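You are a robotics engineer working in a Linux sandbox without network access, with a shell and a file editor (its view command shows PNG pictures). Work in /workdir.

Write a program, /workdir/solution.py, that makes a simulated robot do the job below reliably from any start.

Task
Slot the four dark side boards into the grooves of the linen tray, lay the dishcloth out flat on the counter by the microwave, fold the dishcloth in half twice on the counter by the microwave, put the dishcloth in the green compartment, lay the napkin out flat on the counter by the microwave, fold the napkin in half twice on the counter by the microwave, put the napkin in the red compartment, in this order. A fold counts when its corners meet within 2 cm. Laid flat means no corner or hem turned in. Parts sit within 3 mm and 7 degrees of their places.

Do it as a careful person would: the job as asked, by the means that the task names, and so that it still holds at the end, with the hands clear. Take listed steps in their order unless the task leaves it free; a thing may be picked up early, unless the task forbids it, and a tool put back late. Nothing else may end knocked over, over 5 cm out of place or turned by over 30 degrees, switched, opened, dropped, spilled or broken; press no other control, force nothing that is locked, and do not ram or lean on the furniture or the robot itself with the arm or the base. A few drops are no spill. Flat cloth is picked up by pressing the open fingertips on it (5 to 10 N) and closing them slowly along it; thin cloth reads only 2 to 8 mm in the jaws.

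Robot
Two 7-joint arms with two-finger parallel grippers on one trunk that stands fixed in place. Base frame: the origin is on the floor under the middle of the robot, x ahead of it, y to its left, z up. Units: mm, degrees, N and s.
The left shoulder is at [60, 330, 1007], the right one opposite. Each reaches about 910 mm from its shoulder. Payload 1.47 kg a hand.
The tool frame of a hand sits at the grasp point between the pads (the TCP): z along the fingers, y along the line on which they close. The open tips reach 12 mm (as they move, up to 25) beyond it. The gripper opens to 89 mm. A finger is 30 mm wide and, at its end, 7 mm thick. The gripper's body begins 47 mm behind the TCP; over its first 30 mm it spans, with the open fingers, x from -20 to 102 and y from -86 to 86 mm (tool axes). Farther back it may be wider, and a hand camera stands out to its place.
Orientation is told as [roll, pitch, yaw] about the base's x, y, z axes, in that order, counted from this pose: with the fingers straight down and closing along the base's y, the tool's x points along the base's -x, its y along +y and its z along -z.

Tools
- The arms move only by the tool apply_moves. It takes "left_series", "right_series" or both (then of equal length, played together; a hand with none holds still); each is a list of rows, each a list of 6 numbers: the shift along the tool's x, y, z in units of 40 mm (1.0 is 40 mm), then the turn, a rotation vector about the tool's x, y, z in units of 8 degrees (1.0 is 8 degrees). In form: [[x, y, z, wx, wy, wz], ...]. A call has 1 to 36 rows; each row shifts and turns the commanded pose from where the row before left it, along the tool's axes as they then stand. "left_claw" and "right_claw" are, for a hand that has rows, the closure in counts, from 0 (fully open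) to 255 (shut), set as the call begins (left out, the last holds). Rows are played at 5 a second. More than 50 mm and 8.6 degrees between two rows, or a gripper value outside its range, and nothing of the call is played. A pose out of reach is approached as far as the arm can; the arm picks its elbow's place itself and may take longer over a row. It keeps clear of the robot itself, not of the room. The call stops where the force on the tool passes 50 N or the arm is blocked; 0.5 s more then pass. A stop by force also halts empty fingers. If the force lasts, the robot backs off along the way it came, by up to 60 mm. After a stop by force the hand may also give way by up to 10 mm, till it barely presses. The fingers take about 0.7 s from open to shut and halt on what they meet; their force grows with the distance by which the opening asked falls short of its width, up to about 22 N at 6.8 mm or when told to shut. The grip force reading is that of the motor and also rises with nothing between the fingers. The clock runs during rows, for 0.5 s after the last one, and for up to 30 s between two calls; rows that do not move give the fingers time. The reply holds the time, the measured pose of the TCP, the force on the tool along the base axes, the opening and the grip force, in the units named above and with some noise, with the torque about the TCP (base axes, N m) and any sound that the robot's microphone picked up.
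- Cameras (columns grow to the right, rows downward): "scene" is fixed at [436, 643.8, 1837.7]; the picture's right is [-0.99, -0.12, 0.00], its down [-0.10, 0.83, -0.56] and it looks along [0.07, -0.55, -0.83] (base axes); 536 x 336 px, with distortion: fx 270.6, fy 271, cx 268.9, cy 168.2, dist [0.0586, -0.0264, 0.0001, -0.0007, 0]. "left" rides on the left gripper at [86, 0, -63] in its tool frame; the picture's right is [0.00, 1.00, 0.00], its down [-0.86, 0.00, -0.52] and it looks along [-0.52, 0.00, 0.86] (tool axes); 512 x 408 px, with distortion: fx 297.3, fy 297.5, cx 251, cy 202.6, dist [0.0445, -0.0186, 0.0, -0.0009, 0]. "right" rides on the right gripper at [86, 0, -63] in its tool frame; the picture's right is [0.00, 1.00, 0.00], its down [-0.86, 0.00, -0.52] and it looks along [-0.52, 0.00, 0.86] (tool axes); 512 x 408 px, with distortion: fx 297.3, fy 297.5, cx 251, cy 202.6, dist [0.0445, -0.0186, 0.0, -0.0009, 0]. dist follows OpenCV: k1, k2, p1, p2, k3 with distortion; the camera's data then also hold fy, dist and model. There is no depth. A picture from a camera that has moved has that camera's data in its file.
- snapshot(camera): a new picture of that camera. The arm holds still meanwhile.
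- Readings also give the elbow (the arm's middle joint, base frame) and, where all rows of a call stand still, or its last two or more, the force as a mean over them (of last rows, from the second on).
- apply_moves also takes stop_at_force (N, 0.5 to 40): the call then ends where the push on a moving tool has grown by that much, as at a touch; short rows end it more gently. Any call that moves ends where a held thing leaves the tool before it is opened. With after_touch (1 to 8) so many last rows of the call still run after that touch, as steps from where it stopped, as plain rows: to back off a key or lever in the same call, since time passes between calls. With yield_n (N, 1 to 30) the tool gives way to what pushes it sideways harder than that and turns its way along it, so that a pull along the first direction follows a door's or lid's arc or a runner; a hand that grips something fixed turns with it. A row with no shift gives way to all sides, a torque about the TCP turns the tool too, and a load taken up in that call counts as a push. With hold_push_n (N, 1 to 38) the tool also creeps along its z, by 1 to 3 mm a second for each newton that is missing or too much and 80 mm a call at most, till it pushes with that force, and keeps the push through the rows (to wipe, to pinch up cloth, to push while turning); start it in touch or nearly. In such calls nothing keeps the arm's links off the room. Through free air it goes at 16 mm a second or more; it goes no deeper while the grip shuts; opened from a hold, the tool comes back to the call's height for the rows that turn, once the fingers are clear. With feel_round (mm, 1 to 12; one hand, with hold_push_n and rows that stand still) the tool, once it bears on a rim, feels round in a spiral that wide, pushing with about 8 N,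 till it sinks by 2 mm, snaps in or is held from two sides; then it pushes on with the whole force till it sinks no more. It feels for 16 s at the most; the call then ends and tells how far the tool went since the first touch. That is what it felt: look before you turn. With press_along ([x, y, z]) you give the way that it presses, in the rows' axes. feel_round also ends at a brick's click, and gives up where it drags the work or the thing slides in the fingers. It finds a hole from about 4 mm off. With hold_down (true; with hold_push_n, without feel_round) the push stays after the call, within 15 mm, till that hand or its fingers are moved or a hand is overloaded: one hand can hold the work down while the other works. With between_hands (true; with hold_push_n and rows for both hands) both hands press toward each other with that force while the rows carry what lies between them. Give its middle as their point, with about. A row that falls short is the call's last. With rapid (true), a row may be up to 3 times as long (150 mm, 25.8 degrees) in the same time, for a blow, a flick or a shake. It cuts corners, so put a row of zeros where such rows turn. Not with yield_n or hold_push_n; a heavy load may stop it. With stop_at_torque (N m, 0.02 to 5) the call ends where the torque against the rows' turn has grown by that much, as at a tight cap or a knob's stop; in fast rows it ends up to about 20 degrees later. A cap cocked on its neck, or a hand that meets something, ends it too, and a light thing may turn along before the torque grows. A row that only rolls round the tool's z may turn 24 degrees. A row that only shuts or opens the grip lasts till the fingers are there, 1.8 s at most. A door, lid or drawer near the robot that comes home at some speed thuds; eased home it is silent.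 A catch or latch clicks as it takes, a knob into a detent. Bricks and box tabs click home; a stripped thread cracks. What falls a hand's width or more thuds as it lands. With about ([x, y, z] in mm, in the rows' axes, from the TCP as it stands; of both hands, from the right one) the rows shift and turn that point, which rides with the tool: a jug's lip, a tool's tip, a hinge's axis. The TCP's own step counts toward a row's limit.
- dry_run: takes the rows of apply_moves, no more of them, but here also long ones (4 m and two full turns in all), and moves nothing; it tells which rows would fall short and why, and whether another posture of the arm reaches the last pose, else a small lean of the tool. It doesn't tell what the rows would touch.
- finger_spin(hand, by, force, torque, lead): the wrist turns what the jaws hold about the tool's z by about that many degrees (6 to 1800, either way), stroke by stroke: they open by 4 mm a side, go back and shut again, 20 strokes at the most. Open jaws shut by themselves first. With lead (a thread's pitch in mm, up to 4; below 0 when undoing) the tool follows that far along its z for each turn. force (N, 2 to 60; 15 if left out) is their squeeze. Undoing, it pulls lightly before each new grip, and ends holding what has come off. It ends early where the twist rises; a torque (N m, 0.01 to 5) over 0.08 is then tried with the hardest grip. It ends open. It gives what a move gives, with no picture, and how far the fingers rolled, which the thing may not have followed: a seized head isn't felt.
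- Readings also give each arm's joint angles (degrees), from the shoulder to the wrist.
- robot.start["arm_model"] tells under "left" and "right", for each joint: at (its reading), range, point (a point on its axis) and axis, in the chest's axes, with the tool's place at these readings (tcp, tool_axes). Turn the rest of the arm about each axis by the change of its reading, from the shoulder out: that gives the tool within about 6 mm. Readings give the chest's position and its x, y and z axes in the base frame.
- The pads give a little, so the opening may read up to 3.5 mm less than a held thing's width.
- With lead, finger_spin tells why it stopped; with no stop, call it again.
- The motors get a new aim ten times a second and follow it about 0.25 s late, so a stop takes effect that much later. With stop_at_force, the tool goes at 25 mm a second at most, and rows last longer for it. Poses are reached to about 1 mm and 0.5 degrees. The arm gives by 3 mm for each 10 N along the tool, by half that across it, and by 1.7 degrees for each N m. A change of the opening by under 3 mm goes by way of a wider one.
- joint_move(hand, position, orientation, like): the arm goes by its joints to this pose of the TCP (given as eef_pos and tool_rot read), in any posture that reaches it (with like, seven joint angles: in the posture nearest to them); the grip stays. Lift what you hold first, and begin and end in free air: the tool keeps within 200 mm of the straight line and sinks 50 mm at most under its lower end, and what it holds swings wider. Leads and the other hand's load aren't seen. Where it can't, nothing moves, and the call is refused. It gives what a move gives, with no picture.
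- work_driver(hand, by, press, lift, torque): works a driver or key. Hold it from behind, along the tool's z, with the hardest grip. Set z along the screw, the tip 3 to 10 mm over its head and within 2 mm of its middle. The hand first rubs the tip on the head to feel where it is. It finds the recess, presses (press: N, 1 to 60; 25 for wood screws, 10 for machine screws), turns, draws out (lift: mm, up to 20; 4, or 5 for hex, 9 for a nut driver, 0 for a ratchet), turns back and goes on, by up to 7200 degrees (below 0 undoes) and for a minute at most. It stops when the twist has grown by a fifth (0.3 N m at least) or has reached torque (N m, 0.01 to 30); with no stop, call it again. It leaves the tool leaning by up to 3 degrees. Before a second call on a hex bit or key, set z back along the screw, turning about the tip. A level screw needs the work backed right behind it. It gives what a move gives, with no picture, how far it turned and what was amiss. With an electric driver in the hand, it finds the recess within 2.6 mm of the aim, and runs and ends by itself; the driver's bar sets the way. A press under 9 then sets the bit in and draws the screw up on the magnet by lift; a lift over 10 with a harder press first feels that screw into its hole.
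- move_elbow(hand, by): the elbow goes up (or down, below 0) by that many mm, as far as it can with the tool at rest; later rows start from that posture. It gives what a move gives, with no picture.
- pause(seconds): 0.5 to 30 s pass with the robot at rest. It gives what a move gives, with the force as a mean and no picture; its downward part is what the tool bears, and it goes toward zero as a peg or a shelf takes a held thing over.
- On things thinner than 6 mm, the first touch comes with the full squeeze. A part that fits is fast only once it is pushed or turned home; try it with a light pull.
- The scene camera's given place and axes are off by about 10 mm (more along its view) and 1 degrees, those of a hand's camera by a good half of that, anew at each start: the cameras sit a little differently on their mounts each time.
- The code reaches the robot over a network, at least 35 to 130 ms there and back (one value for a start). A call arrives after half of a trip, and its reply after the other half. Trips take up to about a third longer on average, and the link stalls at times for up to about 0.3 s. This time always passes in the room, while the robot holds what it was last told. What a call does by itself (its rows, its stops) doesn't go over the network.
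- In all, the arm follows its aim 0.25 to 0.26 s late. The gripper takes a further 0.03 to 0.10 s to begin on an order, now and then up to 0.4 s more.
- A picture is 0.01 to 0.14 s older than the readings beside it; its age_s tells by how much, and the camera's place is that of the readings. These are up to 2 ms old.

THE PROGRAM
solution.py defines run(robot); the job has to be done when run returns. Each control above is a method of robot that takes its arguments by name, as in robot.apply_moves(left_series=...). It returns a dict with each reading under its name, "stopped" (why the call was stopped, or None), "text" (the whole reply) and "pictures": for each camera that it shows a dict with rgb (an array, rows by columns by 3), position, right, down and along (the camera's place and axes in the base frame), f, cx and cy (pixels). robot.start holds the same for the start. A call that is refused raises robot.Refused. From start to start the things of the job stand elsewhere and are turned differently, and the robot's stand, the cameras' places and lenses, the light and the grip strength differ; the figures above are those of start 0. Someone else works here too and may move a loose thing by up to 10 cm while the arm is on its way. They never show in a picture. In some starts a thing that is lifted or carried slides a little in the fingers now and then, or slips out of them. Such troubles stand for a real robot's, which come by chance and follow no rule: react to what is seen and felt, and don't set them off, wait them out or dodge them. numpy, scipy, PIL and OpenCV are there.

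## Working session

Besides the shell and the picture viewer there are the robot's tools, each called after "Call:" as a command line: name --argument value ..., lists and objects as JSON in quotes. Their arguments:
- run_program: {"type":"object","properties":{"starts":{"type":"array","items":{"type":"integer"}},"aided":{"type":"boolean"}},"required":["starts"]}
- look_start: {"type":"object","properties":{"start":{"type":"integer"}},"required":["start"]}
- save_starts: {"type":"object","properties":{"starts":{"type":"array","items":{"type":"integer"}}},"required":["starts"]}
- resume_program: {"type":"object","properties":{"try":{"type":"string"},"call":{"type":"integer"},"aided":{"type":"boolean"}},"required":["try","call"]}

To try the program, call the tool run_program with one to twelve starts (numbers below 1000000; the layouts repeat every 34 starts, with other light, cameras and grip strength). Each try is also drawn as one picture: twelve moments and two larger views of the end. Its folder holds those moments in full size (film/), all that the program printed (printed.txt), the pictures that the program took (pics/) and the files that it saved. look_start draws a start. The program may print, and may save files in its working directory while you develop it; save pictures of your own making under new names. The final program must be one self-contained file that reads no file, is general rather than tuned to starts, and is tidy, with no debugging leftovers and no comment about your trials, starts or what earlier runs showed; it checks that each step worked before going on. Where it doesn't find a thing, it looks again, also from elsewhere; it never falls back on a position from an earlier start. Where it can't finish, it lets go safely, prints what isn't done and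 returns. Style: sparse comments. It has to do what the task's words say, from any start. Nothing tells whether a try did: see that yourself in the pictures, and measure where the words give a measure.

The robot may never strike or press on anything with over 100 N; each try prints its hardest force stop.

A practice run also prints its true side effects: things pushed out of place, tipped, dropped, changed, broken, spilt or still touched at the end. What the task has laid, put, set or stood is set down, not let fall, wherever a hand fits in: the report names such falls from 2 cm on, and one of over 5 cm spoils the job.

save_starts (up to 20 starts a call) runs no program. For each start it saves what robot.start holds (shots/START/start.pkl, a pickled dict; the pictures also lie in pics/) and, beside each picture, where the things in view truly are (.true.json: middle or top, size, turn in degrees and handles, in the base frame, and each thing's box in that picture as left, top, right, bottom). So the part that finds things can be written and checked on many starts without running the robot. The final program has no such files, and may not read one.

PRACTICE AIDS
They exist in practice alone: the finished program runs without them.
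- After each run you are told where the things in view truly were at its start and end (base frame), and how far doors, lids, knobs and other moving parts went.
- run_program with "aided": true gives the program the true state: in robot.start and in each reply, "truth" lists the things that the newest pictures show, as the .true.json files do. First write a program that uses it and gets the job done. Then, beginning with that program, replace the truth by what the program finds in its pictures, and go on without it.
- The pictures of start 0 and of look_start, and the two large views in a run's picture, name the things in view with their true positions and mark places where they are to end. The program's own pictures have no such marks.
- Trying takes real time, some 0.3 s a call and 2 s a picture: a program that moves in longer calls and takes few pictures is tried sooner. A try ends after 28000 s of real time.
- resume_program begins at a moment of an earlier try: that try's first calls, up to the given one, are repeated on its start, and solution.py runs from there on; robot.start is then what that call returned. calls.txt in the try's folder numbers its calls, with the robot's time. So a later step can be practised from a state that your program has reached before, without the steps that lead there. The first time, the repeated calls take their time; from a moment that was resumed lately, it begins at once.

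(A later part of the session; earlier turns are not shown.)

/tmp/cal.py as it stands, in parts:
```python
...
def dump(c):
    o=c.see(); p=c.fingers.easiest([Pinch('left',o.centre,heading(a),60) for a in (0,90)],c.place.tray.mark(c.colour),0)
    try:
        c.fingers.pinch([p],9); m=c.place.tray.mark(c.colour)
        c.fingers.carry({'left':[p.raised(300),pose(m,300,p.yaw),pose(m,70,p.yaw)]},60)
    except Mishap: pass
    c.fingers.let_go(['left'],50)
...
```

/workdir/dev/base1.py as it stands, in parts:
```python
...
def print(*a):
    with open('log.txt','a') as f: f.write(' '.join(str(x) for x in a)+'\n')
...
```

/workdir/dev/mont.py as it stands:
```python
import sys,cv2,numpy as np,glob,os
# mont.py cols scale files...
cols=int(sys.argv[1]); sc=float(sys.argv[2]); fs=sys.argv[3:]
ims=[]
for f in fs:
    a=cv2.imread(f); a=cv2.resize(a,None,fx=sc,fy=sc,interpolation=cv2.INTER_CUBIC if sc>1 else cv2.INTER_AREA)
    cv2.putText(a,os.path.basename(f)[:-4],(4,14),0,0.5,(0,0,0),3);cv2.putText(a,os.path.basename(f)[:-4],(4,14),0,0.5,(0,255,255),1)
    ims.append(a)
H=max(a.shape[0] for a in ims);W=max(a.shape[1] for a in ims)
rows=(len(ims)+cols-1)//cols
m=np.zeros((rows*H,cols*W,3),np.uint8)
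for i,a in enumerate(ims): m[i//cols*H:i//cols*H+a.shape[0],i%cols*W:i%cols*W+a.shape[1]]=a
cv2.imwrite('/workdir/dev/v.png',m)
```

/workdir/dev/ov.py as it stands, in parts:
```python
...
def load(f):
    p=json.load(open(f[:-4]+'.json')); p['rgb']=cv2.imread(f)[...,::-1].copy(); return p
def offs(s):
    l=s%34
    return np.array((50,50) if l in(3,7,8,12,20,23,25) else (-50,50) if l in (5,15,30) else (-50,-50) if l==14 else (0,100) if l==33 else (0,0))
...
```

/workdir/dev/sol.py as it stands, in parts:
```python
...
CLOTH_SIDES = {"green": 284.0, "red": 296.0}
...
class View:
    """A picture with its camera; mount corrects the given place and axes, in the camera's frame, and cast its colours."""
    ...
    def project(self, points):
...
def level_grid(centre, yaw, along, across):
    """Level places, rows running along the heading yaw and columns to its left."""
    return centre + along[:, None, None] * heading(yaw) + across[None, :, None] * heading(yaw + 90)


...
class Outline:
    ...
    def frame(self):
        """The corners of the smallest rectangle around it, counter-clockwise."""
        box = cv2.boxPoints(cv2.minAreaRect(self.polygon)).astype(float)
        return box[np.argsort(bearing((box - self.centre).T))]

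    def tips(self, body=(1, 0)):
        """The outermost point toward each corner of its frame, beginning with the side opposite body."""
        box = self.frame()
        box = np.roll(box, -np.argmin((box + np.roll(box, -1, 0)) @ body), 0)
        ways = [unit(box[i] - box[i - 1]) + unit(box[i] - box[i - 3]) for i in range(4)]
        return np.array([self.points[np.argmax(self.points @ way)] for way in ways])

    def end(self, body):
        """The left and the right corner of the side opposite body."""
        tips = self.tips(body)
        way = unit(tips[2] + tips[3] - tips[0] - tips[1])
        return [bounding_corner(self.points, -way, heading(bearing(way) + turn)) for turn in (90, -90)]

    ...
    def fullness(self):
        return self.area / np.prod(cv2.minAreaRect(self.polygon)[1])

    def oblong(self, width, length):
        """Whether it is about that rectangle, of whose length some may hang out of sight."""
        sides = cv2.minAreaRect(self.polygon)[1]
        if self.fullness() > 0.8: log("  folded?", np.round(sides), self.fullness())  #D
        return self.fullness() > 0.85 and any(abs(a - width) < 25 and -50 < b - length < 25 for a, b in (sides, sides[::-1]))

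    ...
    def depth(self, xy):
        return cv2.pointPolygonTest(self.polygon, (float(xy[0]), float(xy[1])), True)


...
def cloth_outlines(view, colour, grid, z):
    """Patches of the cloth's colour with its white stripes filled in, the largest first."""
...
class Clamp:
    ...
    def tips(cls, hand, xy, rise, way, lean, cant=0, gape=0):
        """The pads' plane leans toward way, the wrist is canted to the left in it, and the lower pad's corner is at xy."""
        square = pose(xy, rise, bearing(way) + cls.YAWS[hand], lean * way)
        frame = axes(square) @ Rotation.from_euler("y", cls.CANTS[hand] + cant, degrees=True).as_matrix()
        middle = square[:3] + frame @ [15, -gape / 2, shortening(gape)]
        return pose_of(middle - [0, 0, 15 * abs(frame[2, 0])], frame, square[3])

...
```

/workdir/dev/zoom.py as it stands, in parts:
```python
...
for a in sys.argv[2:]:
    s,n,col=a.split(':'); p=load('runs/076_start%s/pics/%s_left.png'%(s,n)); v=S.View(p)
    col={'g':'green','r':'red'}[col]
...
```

View /workdir/dev/v1.png

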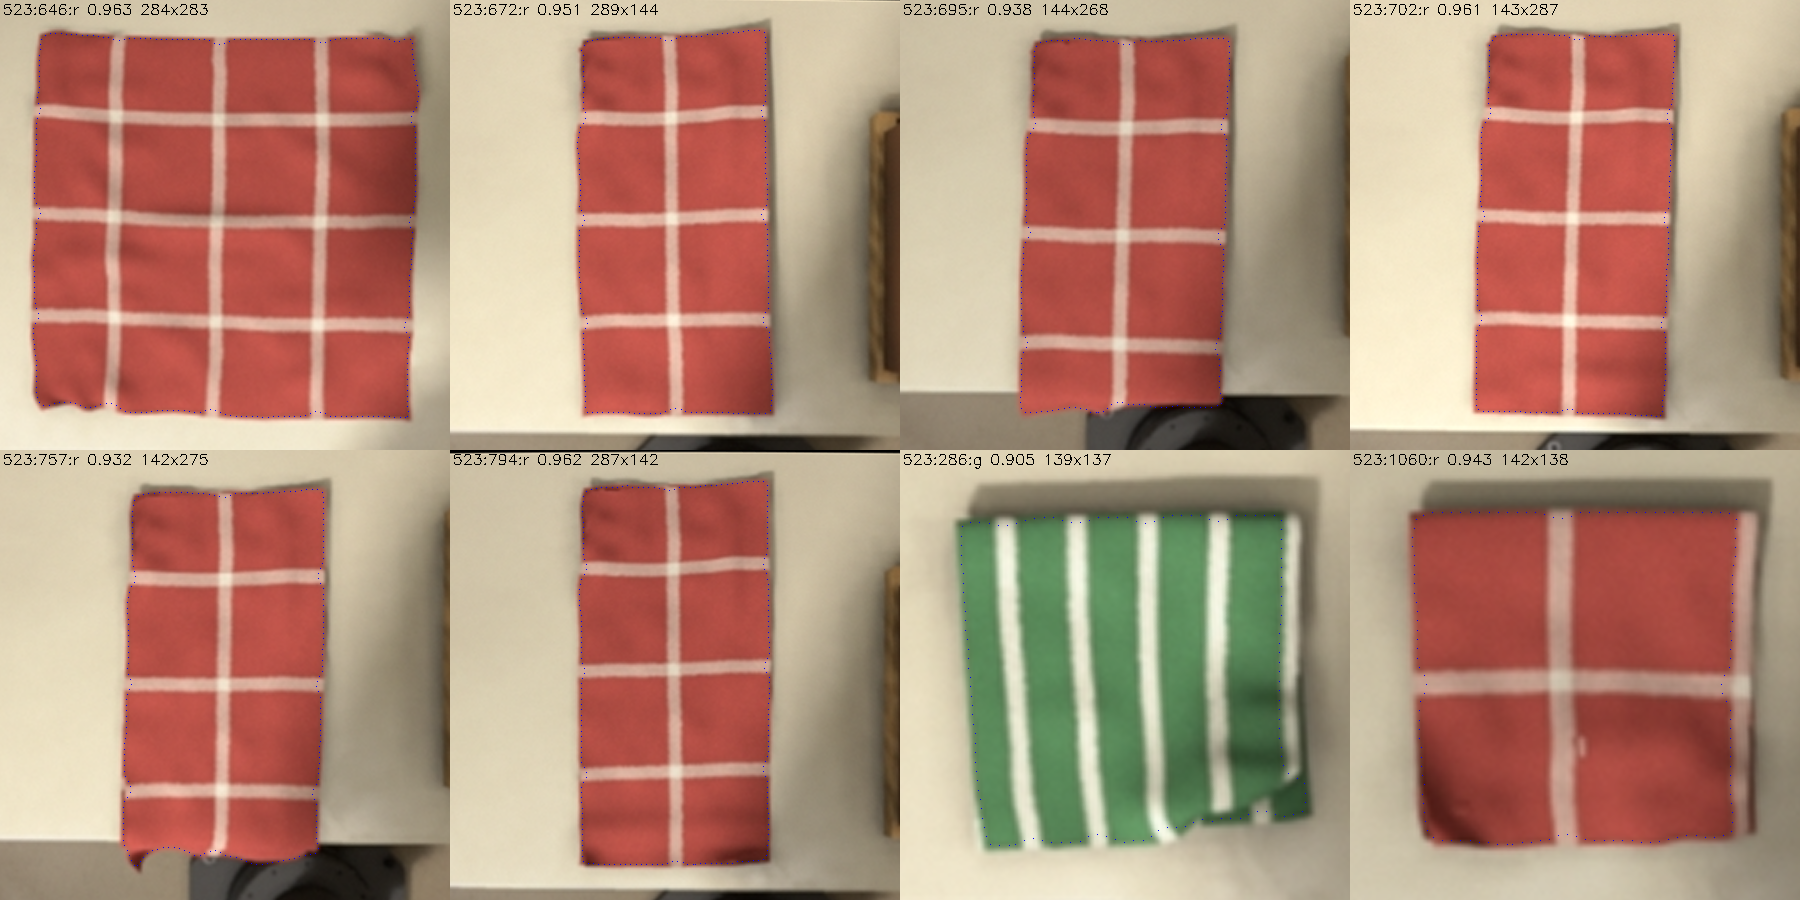

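View /workdir/dev/v.png

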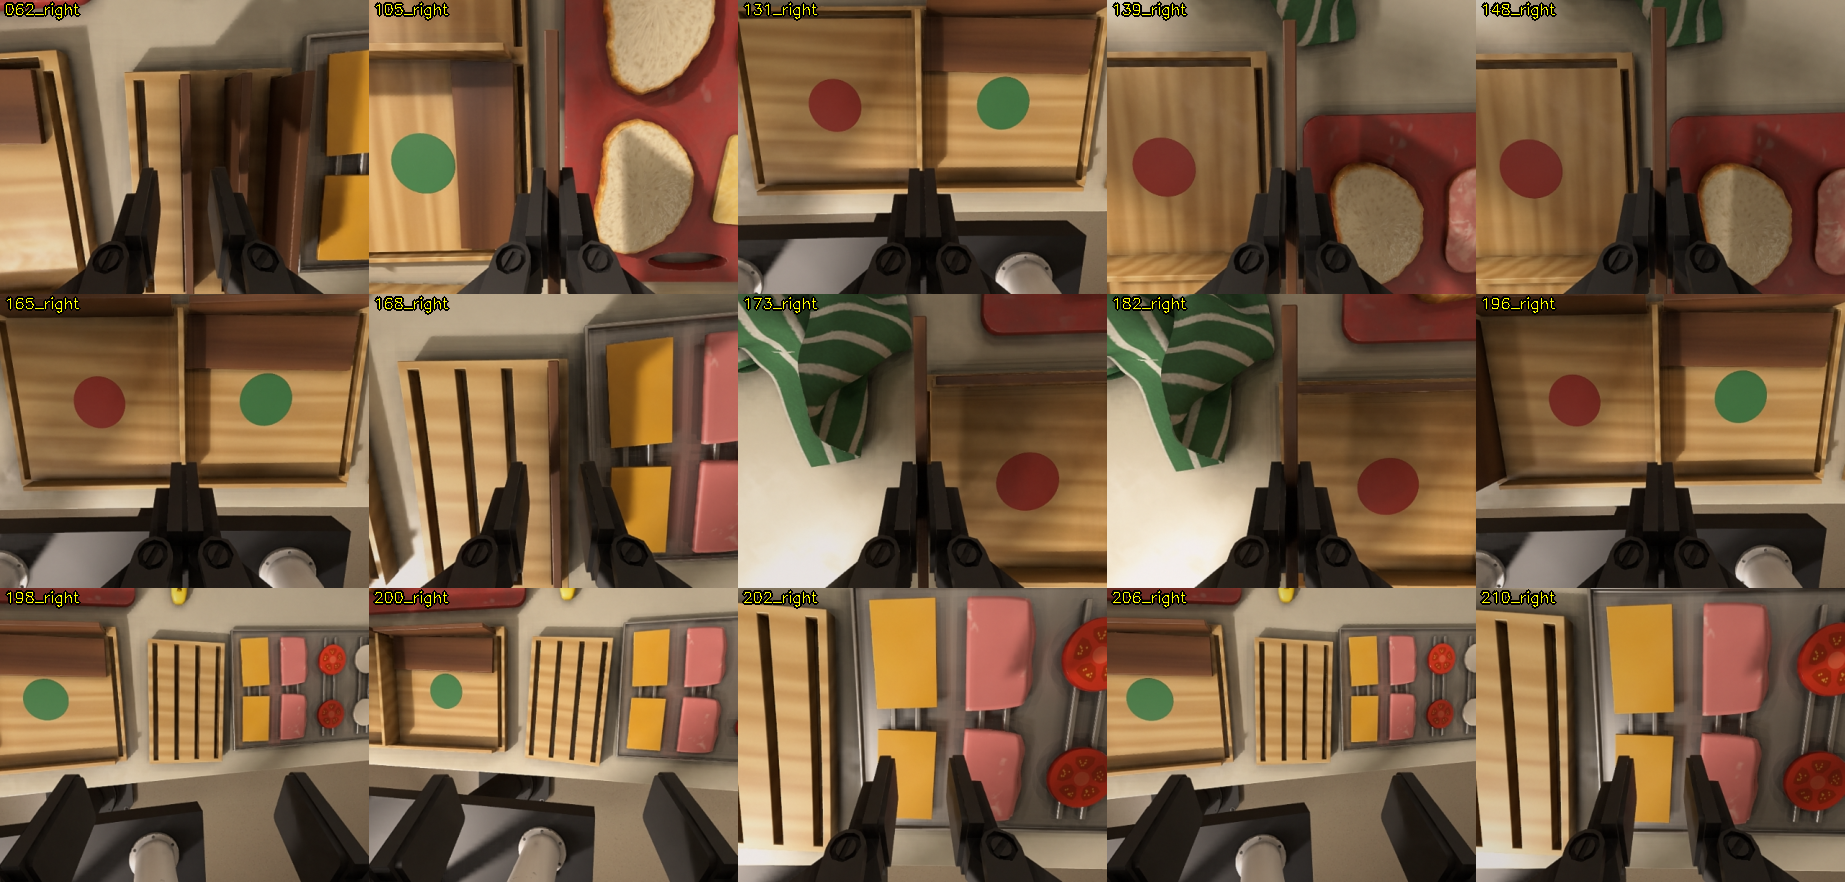

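```bash
cd /workdir && for s in 525 527; do awk '$2>26 && $2<70' runs/076_start$s/calls.txt | awk '{printf "%s:%s(%.1f)%s ", $1,$2,$2-p,($4=="snapshot")?"S\n":""; p=$2}'; echo; echo; done; cd runs/076_start525/pics; python3 ../../../dev/mont.py 4 0.9 038_right.png 044_right.png 050_right.png 062_right.png 069_right.png 078_right.png 105_right.png 114_right.png; cd /workdir; grep -h "w shut\|w lifted" runs/074_*/log.txt | sed 's/.*w \(shut\|lifted\).*\]\] \(\[[0-9., ]*\]\) \[\[.*/\1 \2/' | tr '\n' ';' | cut -c1-2500
```

```text
27:27.2(27.2) 28:27.3(0.1)S
 29:28.5(1.2) 30:28.6(0.1)S
 31:32.9(4.3) 32:33.0(0.1)S
 33:35.6(2.6) 34:36.6(1.0) 35:38.2(1.6) 36:40.8(2.6) 37:40.9(0.1)S
 38:42.1(1.2) 39:44.0(1.9) 40:45.2(1.2) 41:46.2(1.0) 42:46.3(0.1)S
 43:47.3(1.0) 44:49.4(2.1) 45:50.7(1.3) 46:53.1(2.4) 47:54.2(1.1) 48:55.6(1.4) 49:56.6(1.0) 50:57.4(0.8) 51:59.9(2.5) 52:60.0(0.1)S
 53:62.6(2.6) 54:63.8(1.2) 55:65.4(1.6) 56:68.0(2.6) 57:68.2(0.2)S
 58:69.2(1.0) 

27:27.8(27.8) 28:27.8(0.0)S
 29:28.8(1.0) 30:28.9(0.1)S
 31:33.0(4.1) 32:33.0(0.0)S
 33:35.6(2.6) 34:36.8(1.2) 35:38.3(1.5) 36:41.0(2.7) 37:41.1(0.1)S
 38:42.1(1.0) 39:43.7(1.6) 40:44.4(0.7) 41:45.8(1.4) 42:47.0(1.2) 43:49.5(2.5) 44:50.4(0.9) 45:51.6(1.2) 46:54.4(2.8) 47:55.1(0.7) 48:57.7(2.6) 49:57.7(0.0)S
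 50:59.7(2.0) 51:59.8(0.1)S
 52:62.4(2.6) 53:63.9(1.5) 54:65.5(1.6) 55:68.2(2.7) 56:68.2(0.0)S
 57:69.2(1.0) 

shut [2.7, 2.8];lifted [2.1, 2.8];shut [4.3, 4.6];lifted [4.0, 4.6];shut [1.7, 2.1];lifted [1.7, 2.1];shut [1.7, 2.2];lifted [1.7, 2.2];shut [1.6, 8.9];lifted [1.6, 8.9];shut [1.6, 3.6];lifted [1.6, 2.0];shut [2.3, 2.2];lifted [2.3, 2.2];shut [4.9, 4.4];lifted [4.0, 4.5];shut [3.2, 2.0];lifted [2.2, 2.0];shut [3.2, 2.0];lifted [2.0, 2.0];shut [4.2, 3.0];lifted [3.1, 3.0];shut [2.5, 2.9];lifted [2.5, 2.3];shut [4.1, 3.8];lifted [3.7, 3.8];shut [2.1, 2.4];lifted [2.1, 2.1];shut [4.3, 3.0];lifted [3.1, 3.0];shut [2.7, 2.7];lifted [2.4, 2.7];shut [4.5, 4.6];lifted [3.9, 3.8];shut [3.2, 2.9];lifted [2.8, 2.9];shut [6.1, 4.7];lifted [4.0, 4.3];shut [3.7, 2.4];lifted [2.2, 2.1];shut [2.8, 2.9];lifted [2.3, 2.3];shut [5.1, 4.7];lifted [4.0, 4.3];shut [2.1, 2.3];lifted [2.1, 1.8];shut [3.7, 3.5];lifted [2.7, 3.0];shut [2.5, 2.8];lifted [2.6, 2.8];shut [4.4, 4.0];lifted [4.0, 4.0];shut [1.9, 2.1];lifted [1.9, 2.2];shut [3.2, 3.1];lifted [2.8, 3.1];shut [3.0, 2.7];lifted [2.4, 2.7];shut [3.9, 3.7];lifted [3.9, 3.7];shut [1.9, 2.4];lifted [1.9, 2.0];shut [3.0, 3.3];lifted [2.3, 3.3];shut [2.8, 9.9];lifted [2.4, 9.9];shut [4.8, 2.3];lifted [3.9, 1.9];shut [2.0, 2.3];lifted [2.0, 2.1];shut [4.3, 3.3];lifted [3.7, 3.3];shut [3.0, 2.8];lifted [2.3, 2.8];shut [4.2, 4.5];lifted [4.1, 4.5];shut [1.6, 2.4];lifted [1.6, 1.7];shut [3.6, 3.9];lifted [2.9, 3.7];shut [2.8, 2.7];lifted [2.2, 2.3];shut [6.3, 3.7];lifted [4.0, 3.7];shut [2.7, 4.0];lifted [2.2, 3.8];shut [6.5, 6.7];lifted [4.2, 4.7];shut [3.6, 3.0];lifted [2.5, 2.6];
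```

View /workdir/dev/v.png

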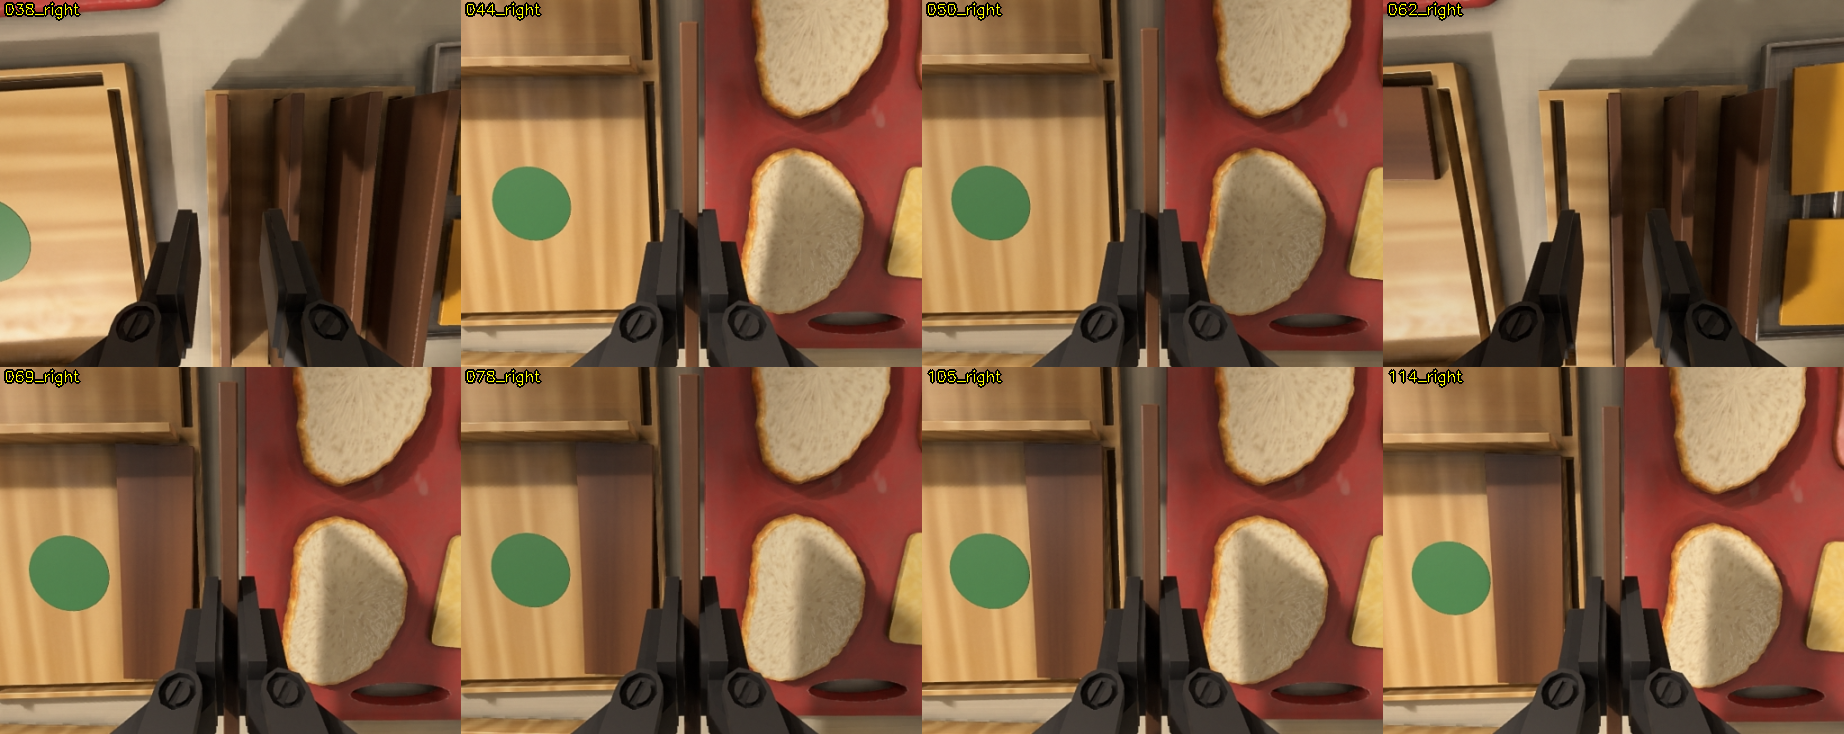

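```bash
cd /workdir && sed -n 1,70p dev/dbg.py; grep -v "^  " runs/074_start433/log.txt | tail -32 | cut -c1-220; ls runs/074_start433 | tr '\n' ' ' | cut -c1-600; ls runs/074_start433/pics | tail -4; cat dev/t_all.py
```

```text
import time as _time, pickle as _pickle
_T0=_time.time(); _S={'tiles':[],'calls':0}
def log(*a):
    with open('log.txt','a') as f: f.write(' '.join(str(np.round(x,1).tolist()) if isinstance(x,np.ndarray) else (f'{x:.2f}' if isinstance(x,float) else str(x)) for x in a)+'\n')
def say(a,h,tag=''):
    l=a.reading
    log(tag,h[0],'t',l['clock'],'rt',round(_time.time()-_T0),a.measured(h),'F',l[h+'_force'],'w',l[h+'_grip_width'],l[h+'_gripper_force'],'q',[round(x) for x in l[h+'_joint angles']])
def which(robot):
    p=robot.start['pictures']['scene']['position'][0]
    T={0:436,1:427.6,2:1085.6,4:776.3,6:1123.1,9:685.9,16:1131.3,21:944.0,24:1114.7,26:1128.9,27:476.8,31:317.7}
    return min(T,key=lambda k:abs(T[k]-p))
def run(robot):
    import traceback
    try: trial(robot)
    except Exception: log(traceback.format_exc()[-600:])
def dbg_look(a,cam):
    r=a.robot.snapshot(camera=cam); v=View(r['pictures'][cam],a.mount[cam],a.cast[cam]); _S['view']=v; _S['truth']=r.get('truth',[]); _S['t']=r.get('clock',a.reading['clock'])
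    return v
def true_cloth(colour):
    for t in _S['truth']:
        if t['name']==('dishcloth' if colour=='green' else 'napkin'): return t
def gaps(t):
    c=np.array(t['own_corners']); d=np.linalg.norm(c[:,None]-c,axis=2)
    if d.max()<90: return 'GAP4 %d'%d.max()
    s=np.sort(d[np.triu_indices(4,1)])
    return 'GAP2 %d %d'%(s[0],s[1]) if s[1]<70 and s[2]>200 else ''
def tile(c,outs,marks=(),grid=None,z=2):
    g=(c.grid if grid is None else grid)[::-1,::-1]; v=_S['view']; im=v.sample(v.rgb,g,c.place.counter+z).copy()
    e0=g[1,0]-g[0,0]; e1=g[0,1]-g[0,0]
    px=lambda p:(int(round((p[:2]-g[0,0])@e1/(e1@e1))),int(round((p[:2]-g[0,0])@e0/(e0@e0))))
    for q in outs:
        for k in q.corners[:5]:
            if k.score>0.03: cv2.line(im,px(k.xy),px(k.xy+20*k.inward),(0,255,255),2); cv2.putText(im,'%d'%(100*k.score),px(k.xy-14*k.inward),0,0.6,(0,0,255),2)
    t=true_cloth(c.colour)
    for k in (t['own_corners'] if t else []): cv2.circle(im,px(np.array(k)),4,(255,255,0),-1)
    for m in marks: cv2.drawMarker(im,px(np.array(m)),(255,0,255),0,14,2)
    _S['tiles'].append(im); _S['px']=px; flush()
def flush(): cv2.imwrite('tile%02d.jpg'%len(_S['tiles']),_S['tiles'][-1][...,::-1])
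def note(c,o):
    _S['colour']=c.colour; _S['c']=c
    t=true_cloth(c.colour); tile(c,[o]); keep(c,'see',o.points)
    log('see#%d'%len(_S['tiles']),'t',_S['t'],round(o.area),*((np.array(t['own_corners']).astype(int).tolist(),t['lies_open'],int(t['top_z']),gaps(t)) if t else ()))
def did(name,worth,details):
    log('  do',name,float(worth),[getattr(d,'xy',np.array(d)).round().tolist() for d in details])
    im=_S['tiles'][-1]
    cv2.putText(im,name+' '+' '.join(str(int(d)) for d in details if np.isscalar(d)),(5,25),0,0.9,(255,0,255),2)
    for d in details:
        if hasattr(d,'xy'): cv2.circle(im,_S['px'](d.xy),14,(255,0,255),2)
    flush()
def mid(c,h,p,gap):
    t=true_cloth(c.colour)
    log('  mid',h[0],p.round(),np.round(gap),[[int(x) for x in k] for k in t['own_corners'] if np.linalg.norm(k[:2]-p)<60] if t else '')
def final(c):
    w=c.place; a=w.arms; T=w.tray
    tile(c,[],grid=level_grid(T.mark(c.colour),T.yaw,np.arange(-150,150,.5),np.arange(-125,125,.5)),z=20); t=true_cloth(c.colour); keep(c,'final')
    if t: log('final#%d'%len(_S['tiles']),'t',_S['t'],(np.array(t['centre'][:2])-T.mark(c.colour)).round(),np.array(t['own_corners']).astype(int).tolist(),t['lies_open'],int(t['top_z']),gaps(t))
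def peek(c,tag):
    if not _S.get('peek'): return
    c.arms.look('left'); t=true_cloth(c.colour); log(' ',tag,t and np.array(t['own_corners']).astype(int).tolist(),[(c.arms.width(h),c.arms.force(h).round().tolist()) for h in HANDS])
def keep(c,kind,extra=None):
    v=_S['view']; _S['kept']=_S.get('kept',0)+1
    _pickle.dump(dict(kind=kind,tile=len(_S['tiles']),colour=c.colour,folds=c.folds,picture=v.picture,mount=c.arms.mount['left'],tray=vars(c.table),truth=true_cloth(c.colour),extra=extra,aim=c.arms.aim),open('k%03d.pkl'%_S['kept'],'wb'))
def judge(c,o):
    t=true_cloth(c.colour); k=np.array(t['own_corners']); d=np.linalg.norm(k[:,None]-k,axis=2); s=np.sort(d[np.triu_indices(4,1)])
    if c.folds or len(c.areas)>=_S.get('most',8): return True
    return t['lies_open']>=0.95 and s[0]>268 and max(o.depth(p) for p in k)<5 and k[:,2].max()<925
def lifted(c,behind):
    t=true_cloth(c.colour); keep(c,'lift',behind); log('  lifted',behind,t and np.array(t['own_corners']).astype(int).tolist(),[c.arms.width(h) for h in HANDS])
final#11 t 463.20 [3.0, 16.0] [[486, -131, 934], [487, -126, 943], [486, -125, 945], [490, -109, 935]] 0.25 951 GAP4 22
untwisted [116, -28, -77, 63, -40, 99, 21] l t 468.50 rt 1113 [579.1, 324.4, 1296.6, 180.1, 22.3, -0.2] F [0.4, -0.6, 0.4] w 88.90 0.10 q [11, 3, -11, 66, 1, 90, 0]
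untwisted [59, -20, -52, 93, -16, 100, 6] r t 470.50 rt 1115 [459.9, -389.3, 1178.4, -179.9, -0.0, 0.2] F [0.1, 0.5, 0.2] w 88.70 0.10 q [-4, -10, -4, 93, -1, 97, -8]
see#12 t 472.00 15489 [[836, 419, 911], [801, 338, 913], [846, 374, 911], [826, 527, 911]] 0.20 988 
shut l t 481.80 rt 1149 [800.0, 369.8, 939.0, 209.3, 14.0, 8.9] F [-1.5, -1.0, 8.9] w 2.20 28.40 q [7, 50, -15, 54, 3, 63, 27]
pat l t 491.40 rt 1180 [461.5, 192.4, 935.7, 180.0, -0.0, 0.1] F [0.5, 1.1, 3.2] w 0.20 21.50 q [20, -6, -1, 130, 0, 57, 19]
see#13 t 495.60 21702 [[575, 246, 911], [429, 195, 911], [616, 193, 911], [614, 375, 911]] 0.28 967 
shut l t 506.60 rt 1232 [632.5, 347.8, 936.9, 229.9, 2.3, -1.6] F [-1.9, -0.6, 9.9] w 2.30 6.00 q [12, 20, -16, 97, 8, 61, 42]
shut r t 506.60 rt 1232 [612.3, 229.1, 938.3, -196.4, 45.5, -8.7] F [-1.3, -3.0, 6.5] w 2.40 3.30 q [49, 61, 18, 42, -64, 69, 92]
untwisted [-62, -17, 42, 94, 11, 98, -19] r t 530.00 rt 1300 [454.7, -390.8, 1177.4, -180.1, 0.3, -0.2] F [-0.6, 0.4, 0.2] w 88.70 0.00 q [-10, -12, 1, 95, 0, 97, -9]
see#14 t 530.00 51582 [[420, 395, 911], [433, 244, 920], [719, 237, 911], [652, 403, 912]] 0.63 941 
shut l t 543.70 rt 1345 [691.4, 241.9, 935.6, 100.9, -1.8, -0.6] F [0.4, 0.6, 8.2] w 2.00 14.90 q [-13, 41, 33, 69, -21, 77, -61]
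shut r t 543.70 rt 1345 [458.0, 248.5, 936.4, -272.8, 2.7, 3.2] F [-0.4, -0.4, 6.3] w 1.90 20.70 q [44, 53, 27, 48, -23, 79, 156]
see#15 t 563.30 81290 [[436, 177, 911], [715, 178, 918], [734, 461, 911], [447, 461, 912]] 0.97 923 
STOP 586.30 stopped in row 3 (left hand): the held thing left the tool; the commanded pose is now the measured one
see#16 t 600.80 82588 [[434, 179, 911], [720, 174, 916], [735, 466, 911], [441, 471, 911]] 0.98 921 
untwisted [-40, 4, 46, 66, -6, 89, 4] l t 631.20 rt 1569 [584.7, 316.1, 1290.7, 180.0, 21.9, 0.2] F [0.3, 0.2, -0.3] w 89.10 0.00 q [-5, 4, 8, 66, -2, 89, 2]
see#17 t 631.20 82621 [[436, 180, 911], [724, 173, 915], [738, 465, 911], [444, 471, 912]] 0.99 920 
shut l t 646.90 rt 1611 [592.2, 450.9, 935.9, 268.6, 0.3, 0.3] F [-0.3, 1.1, 7.9] w 2.00 11.30 q [-10, 16, -3, 102, 1, 62, 75]
shut r t 646.90 rt 1611 [577.5, 193.9, 939.0, -91.4, 1.6, 17.5] F [-0.2, 0.3, 7.1] w 1.90 9.90 q [21, 56, 45, 53, -27, 67, -35]
see#18 t 666.00 41761 [[430, 293, 921], [430, 290, 913], [726, 280, 916], [719, 287, 915]] 0.50 924 GAP2 8 9
crease l t 674.20 rt 1705 [704.8, 136.9, 935.7, 179.9, 0.4, -0.2] F [0.1, 1.3, 5.4] w 0.20 21.70 q [6, 46, 20, 57, -14, 78, 23]
crease r t 674.20 rt 1705 [448.0, 136.3, 934.8, -179.9, -0.2, 16.0] F [0.8, 0.7, 0.3] w 0.00 20.80 q [19, 23, 33, 101, -2, 48, 49]
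see#19 t 682.30 41530 [[430, 293, 921], [430, 291, 913], [726, 280, 915], [720, 283, 915]] 0.51 921 GAP2 6 8
slid [-0.9 -0.2] l t 689.90 rt 1742 [414.4, 232.1, 924.4, 179.7, -0.1, 0.1] F [-0.5, 0.9, 1.2] w 89.10 0.30 q [-6, -18, 21, 141, 8, 56, 9]
NOTE 0
see#21 t 728.50 21019 [[435, 301, 919], [436, 300, 911], [441, 301, 912], [442, 302, 912]] 0.26 924 GAP4 9
tray [553.7, -97.1] -0.19
slid [-0.4 -0.5] l t 739.00 rt 1946 [416.9, 232.8, 925.4, 179.4, 0.1, -0.0] F [0.1, -1.2, 3.0] w 89.20 0.50 q [14, -16, 1, 141, 0, 55, 14]
NOTE 0
NOTE in 0.95 79
final#22 t 777.80 [-7.0, 5.0] [[476, 72, 938], [475, 70, 930], [474, 72, 929], [476, 73, 929]] 0.25 939 GAP4 9
cal.pkl calls.txt film film.png k001.pkl k002.pkl k003.pkl k004.pkl k005.pkl k006.pkl k007.pkl k008.pkl k009.pkl k010.pkl k011.pkl k012.pkl k013.pkl k014.pkl k015.pkl k016.pkl k017.pkl k018.pkl k019.pkl k020.pkl k021.pkl k022.pkl k023.pkl k024.pkl k025.pkl k026.pkl k027.pkl k028.pkl k029.pkl k030.pkl k031.pkl k032.pkl k033.pkl k034.pkl k035.pkl k036.pkl k037.pkl k038.pkl log.txt pics printed.txt solution.py tile01.jpg tile02.jpg tile03.jpg tile04.jpg tile05.jpg tile06.jpg tile07.jpg tile08.jpg tile09.jpg tile10.jpg tile11.jpg tile12.jpg tile13.jpg tile14.jpg tile15.jpg tile16.jpg tile17.jpg ti
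537_left.json
537_left.png
544_left.json
544_left.png
def trial(robot):
    w=Workplace(robot); a=w.arms; w.survey()
    _pickle.dump((a.mount,vars(w.tray)),open('cal.pkl','wb')); j=Joiner(w)
    try: j.work()
    except Failure as f: log('FAIL boards',f); j.recover()
    say(a,'right','BOARDS')
    for colour in ('green','red'):
        c=Linen(w,colour); see=c.see
        def see2():
            if a.reading['clock']>740: raise Failure('time')
            return see()
        c.see=see2; c.work(); final(c)
```

```bash
cd /workdir && cat > dev/mine.py <<'E'
import sys,pickle; sys.path.insert(0,'/workdir/dev')
from ov import *
rows=[]
for d in sorted(glob.glob('runs/0[5-7]*')):
    if int(d[5:8])<56: continue
    for f in sorted(glob.glob(d+'/k*.pkl')):
        k=pickle.load(open(f,'rb'))
        if k['kind'] in('see','final','lifted') and k['truth']:
            rows.append((f,k['kind'],k['colour'],k['folds'],k['extra'],np.array(k['truth']['own_corners']),k['tray']))
pickle.dump(rows,open('dev/mined.pkl','wb')); print(len(rows))
E
time python3 dev/mine.py
cat > dev/mine2.py <<'E'
import sys,pickle; sys.path.insert(0,'/workdir/dev')
from ov import *
rows=pickle.load(open('dev/mined.pkl','rb'))
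class O(S.Outline):
    def __init__(s,p):
        s.points=p; s.polygon=p.astype(np.float32); m=cv2.moments(s.polygon); s.area=m['m00']; s.centre=np.array([m['m10'],m['m01']])/s.area
def gap(c,folds):
    d=np.linalg.norm(c[:,None]-c,axis=2); s=np.sort(d[np.triu_indices(4,1)])
    return d.max() if folds==2 else s[1]
out=[]
for i,(f,kind,col,folds,p,c,tr) in enumerate(rows):
    if kind!='see' or not folds or p is None: continue
    o=O(p); side=S.CLOTH_SIDES[col]
    if not o.oblong(side/2,side/folds) or p[:,0].min()-tr['xy'][0]<-5: continue
    if folds==1 and rows[i-1][3]!=1: continue
    fin=next((gap(r[5],2) for r in rows[i:i+8] if r[1]=='final' and r[0][:17]==f[:17] and r[2]==col),np.nan)
    t=o.tips((0,-1))[:2]
    ends=o.end(np.array([0,-1.]))
    fr=o.frame(); fr=fr[np.argsort(-fr[:,1])[:2]]; fr=fr[np.argsort(fr[:,0])]
    n=[-o.depth(q) for q in fr][:3-folds]
    r=sorted(cv2.minAreaRect(o.polygon)[1])
    out.append((folds,gap(c,folds),fin,o.fullness(),max(n),np.ptp(p[:,0]),r[0]-side/2,r[1]-side/folds,f[5:],col[0]))
for F in (1,2):
    x=[o for o in out if o[0]==F]; print('folds',F,len(x),'good pct fullness',np.percentile([o[3] for o in x if o[1]<=17],[0,5,50]).round(3),'notch',np.percentile([o[4] for o in x if o[1]<=17],[50,95,100]).round(1))
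    for o in sorted(x,key=lambda o:-o[1]):
        if o[1]>17 or o[3]<0.925 or o[4]>11: print(' gap %3d fin %3.0f full %.3f notch %4.1f  %d %+d %+d %s %s'%o[1:])
E
python3 dev/mine2.py
```

```text
1554
folds 1 88 good pct fullness [0.934 0.943 0.958] notch [ 7.1  9.4 10.5]
 gap  40 fin 122 full 0.963 notch  7.6  295 +0 +0 066_start313/k034.pkl r
 gap  40 fin nan full 0.945 notch  9.9  302 -1 +6 074_start409/k043.pkl r
 gap  39 fin nan full 0.937 notch  9.4  300 +0 +5 074_start409/k037.pkl r
 gap  36 fin nan full 0.938 notch 10.7  299 +0 +5 074_start409/k031.pkl r
 gap  36 fin nan full 0.956 notch  6.7  296 +0 +0 066_start313/k028.pkl r
 gap  33 fin nan full 0.927 notch 10.8  300 +1 +3 074_start409/k025.pkl r
 gap  32 fin 122 full 0.961 notch  7.2  297 +0 +1 066_start313/k040.pkl r
 gap  25 fin nan full 0.920 notch 17.7  300 +4 +15 063_start7/k012.pkl g
 gap  22 fin nan full 0.959 notch  7.0  298 +0 +0 075_start26/k007.pkl r
 gap  22 fin nan full 0.956 notch  7.2  300 +1 +0 075_start35/k007.pkl r
 gap  22 fin nan full 0.958 notch  6.7  297 +0 +0 075_start56/k006.pkl r
 gap  22 fin  18 full 0.961 notch  7.4  296 +0 +0 066_start336/k025.pkl r
 gap  20 fin nan full 0.959 notch  7.6  299 +0 +1 075_start67/k006.pkl r
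 gap  19 fin  18 full 0.957 notch  7.6  298 +0 +0 066_start320/k025.pkl r
 gap  17 fin nan full 0.939 notch  9.3  288 +2 +0 066_start309/k030.pkl g
 gap  17 fin  13 full 0.959 notch  4.9  283 +0 -1 074_start413/k015.pkl g
folds 2 100 good pct fullness [0.923 0.932 0.951] notch [4.3 7.3 9.5]
 gap 119 fin 122 full 0.966 notch  6.2  147 +0 +4 066_start313/k046.pkl r
 gap  52 fin nan full 0.850 notch 19.8  151 +8 +10 056_start76/k018.pkl g
 gap  30 fin nan full 0.960 notch  4.0  146 -2 +2 075_start56/k012.pkl r
 gap  26 fin  26 full 0.931 notch  8.4  137 -6 +2 066_start322/k021.pkl g
 gap  22 fin nan full 0.908 notch  3.8  156 +0 +1 056_start98/k014.pkl g
 gap  21 fin  16 full 0.938 notch  7.6  151 -1 +0 063_start2/k017.pkl g
 gap  21 fin nan full 0.967 notch  4.5  150 +0 +2 075_start26/k013.pkl r
 gap  19 fin nan full 0.921 notch 12.0  143 -2 -1 066_start309/k022.pkl g
 gap  18 fin  22 full 0.954 notch  5.2  145 -7 +1 064_start102/k034.pkl r
 gap  18 fin  18 full 0.948 notch  5.8  148 +1 +1 066_start320/k031.pkl r
 gap  18 fin  13 full 0.943 notch  4.2  140 -6 +2 074_start413/k021.pkl g
 gap  18 fin nan full 0.947 notch  8.0  152 +1 +2 075_start67/k012.pkl r
 gap  17 fin  18 full 0.955 notch  4.0  147 +0 +1 066_start336/k031.pkl r
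 gap  17 fin  17 full 0.917 notch  4.8  153 +1 +6 066_start307/k033.pkl g
 gap  17 fin  18 full 0.957 notch  4.6  146 -8 +0 066_start339/k033.pkl r
 gap  14 fin  17 full 0.923 notch  4.5  153 +1 +3 066_start307/k027.pkl g
real	0m4.810s
user	0m1.043s
sys	0m1.326s
```

```bash
cd /workdir && cat > dev/mine3.py <<'E'
exec(open('/workdir/dev/mine2.py').read().split('out=[]')[0])
for a in '522:297:g 510:347:g 510:677:g 523:286:g 518:448:r 518:932:r 510:840:g 522:270:g 518:906:r 523:1060:r'.split():
    s,n,col=a.split(':'); v=S.View(load('runs/076_start%s/pics/%s_left.png'%(s,n))); col={'g':'green','r':'red'}[col]
    o=S.cloth_outlines(v,col,S.level_grid(np.array([360,290.])+offs(int(s)),0,np.arange(-75.,545),np.arange(-255.,285)),912)[0]
    fr=o.frame(); fr=fr[np.argsort(-fr[:,1])[:2]]; fr=fr[np.argsort(fr[:,0])]
    print(a,np.round([-o.depth(q) for q in fr],1),round(o.fullness(),3))
see=[r for r in rows if r[1]=='see']
res=[];ims=[]
for i,r in enumerate(see):
    if r[3]==1 and see[i-1][3]==0 and see[i-1][0][:15]==r[0][:15] and int(r[0][5:8])>=63:
        fr=lambda q:q[5][np.argmax(q[5][:,0]-q[5][:,1])]
        c=r[5]; near=c[np.argsort(c[:,0])[:2]]
        res.append((np.linalg.norm(near[0]-near[1]),r[2][0],[int(fr(see[i-k])[2]-910) for k in (3,2,1)],see[i-1][0],fr(see[i-1])))
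res.sort(key=lambda x:-x[0])
for x in res:
    if x[1]=='r':
        k=pickle.load(open(x[3],'rb')); v=S.View(k['picture'],k['mount'])
        g=S.level_grid(x[4][:2]+(-20,20),180,np.linspace(-50,50,200),np.linspace(-50,50,200))
        im=cv2.remap(v.rgb[...,::-1].copy(),v.project(np.dstack([g,np.full(g.shape[:2],912)])).astype(np.float32),None,cv2.INTER_CUBIC)
        cv2.putText(im,'%d %s %s'%(x[0],x[2],x[3][5:8]),(2,14),0,0.5,(0,0,0),1); ims.append(im)
for s,n in ((523,646),(518,422),(518,881),(523,1011),(514,747)):
    v=S.View(load('runs/076_start%s/pics/%s_left.png'%(s,n)))
    o=S.cloth_outlines(v,'red',S.level_grid(np.array([360,290.])+offs(int(s)),0,np.arange(-75.,545),np.arange(-255.,285)),912)[0]
    g=S.level_grid(o.points[np.argmax(o.points@(1,-1))]+(-20,20),180,np.linspace(-50,50,200),np.linspace(-50,50,200))
    im=cv2.remap(v.rgb[...,::-1].copy(),v.project(np.dstack([g,np.full(g.shape[:2],912)])).astype(np.float32),None,cv2.INTER_CUBIC)
    cv2.putText(im,'%d:%d'%(s,n),(2,14),0,0.5,(0,0,0),1); ims.append(im)
print([(int(x[0]),x[2][2]) for x in res if x[1]=='g'])
while len(ims)%9: ims.append(0*im)
cv2.imwrite('dev/v.png',np.vstack([np.hstack(ims[i:i+9]) for i in range(0,len(ims),9)]))
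E
python3 dev/mine3.py
```

```text
522:297:g [ 4.2 14.9] 0.892
510:347:g [9.7 2.4] 0.897
510:677:g [8.9 1.8] 0.897
523:286:g [5.1 2.3] 0.905
518:448:r [17.8 12.7] 0.9
518:932:r [17.3  2.7] 0.895
510:840:g [6.3 9.4] 0.939
522:270:g [8.7 6.7] 0.935
518:906:r [15.7  7.2] 0.942
523:1060:r [8.7 2.9] 0.943
[(24, 1), (14, 1), (14, 4), (11, 1), (10, 1), (10, 1), (10, 1), (9, 5), (9, 1), (9, 2), (9, 2), (9, 1), (9, 1), (8, 1), (8, 5), (8, 1), (8, 7), (8, 1), (8, 1), (8, 1), (8, 1), (8, 1), (8, 1), (7, 1), (7, 3), (7, 2), (7, 1), (6, 2), (6, 1), (6, 1), (6, 2), (5, 1), (5, 1), (5, 1), (5, 1), (5, 2), (5, 1), (5, 1), (4, 1), (4, 1), (4, 1), (3, 1), (3, 1), (3, 1), (3, 1), (2, 1)]
```

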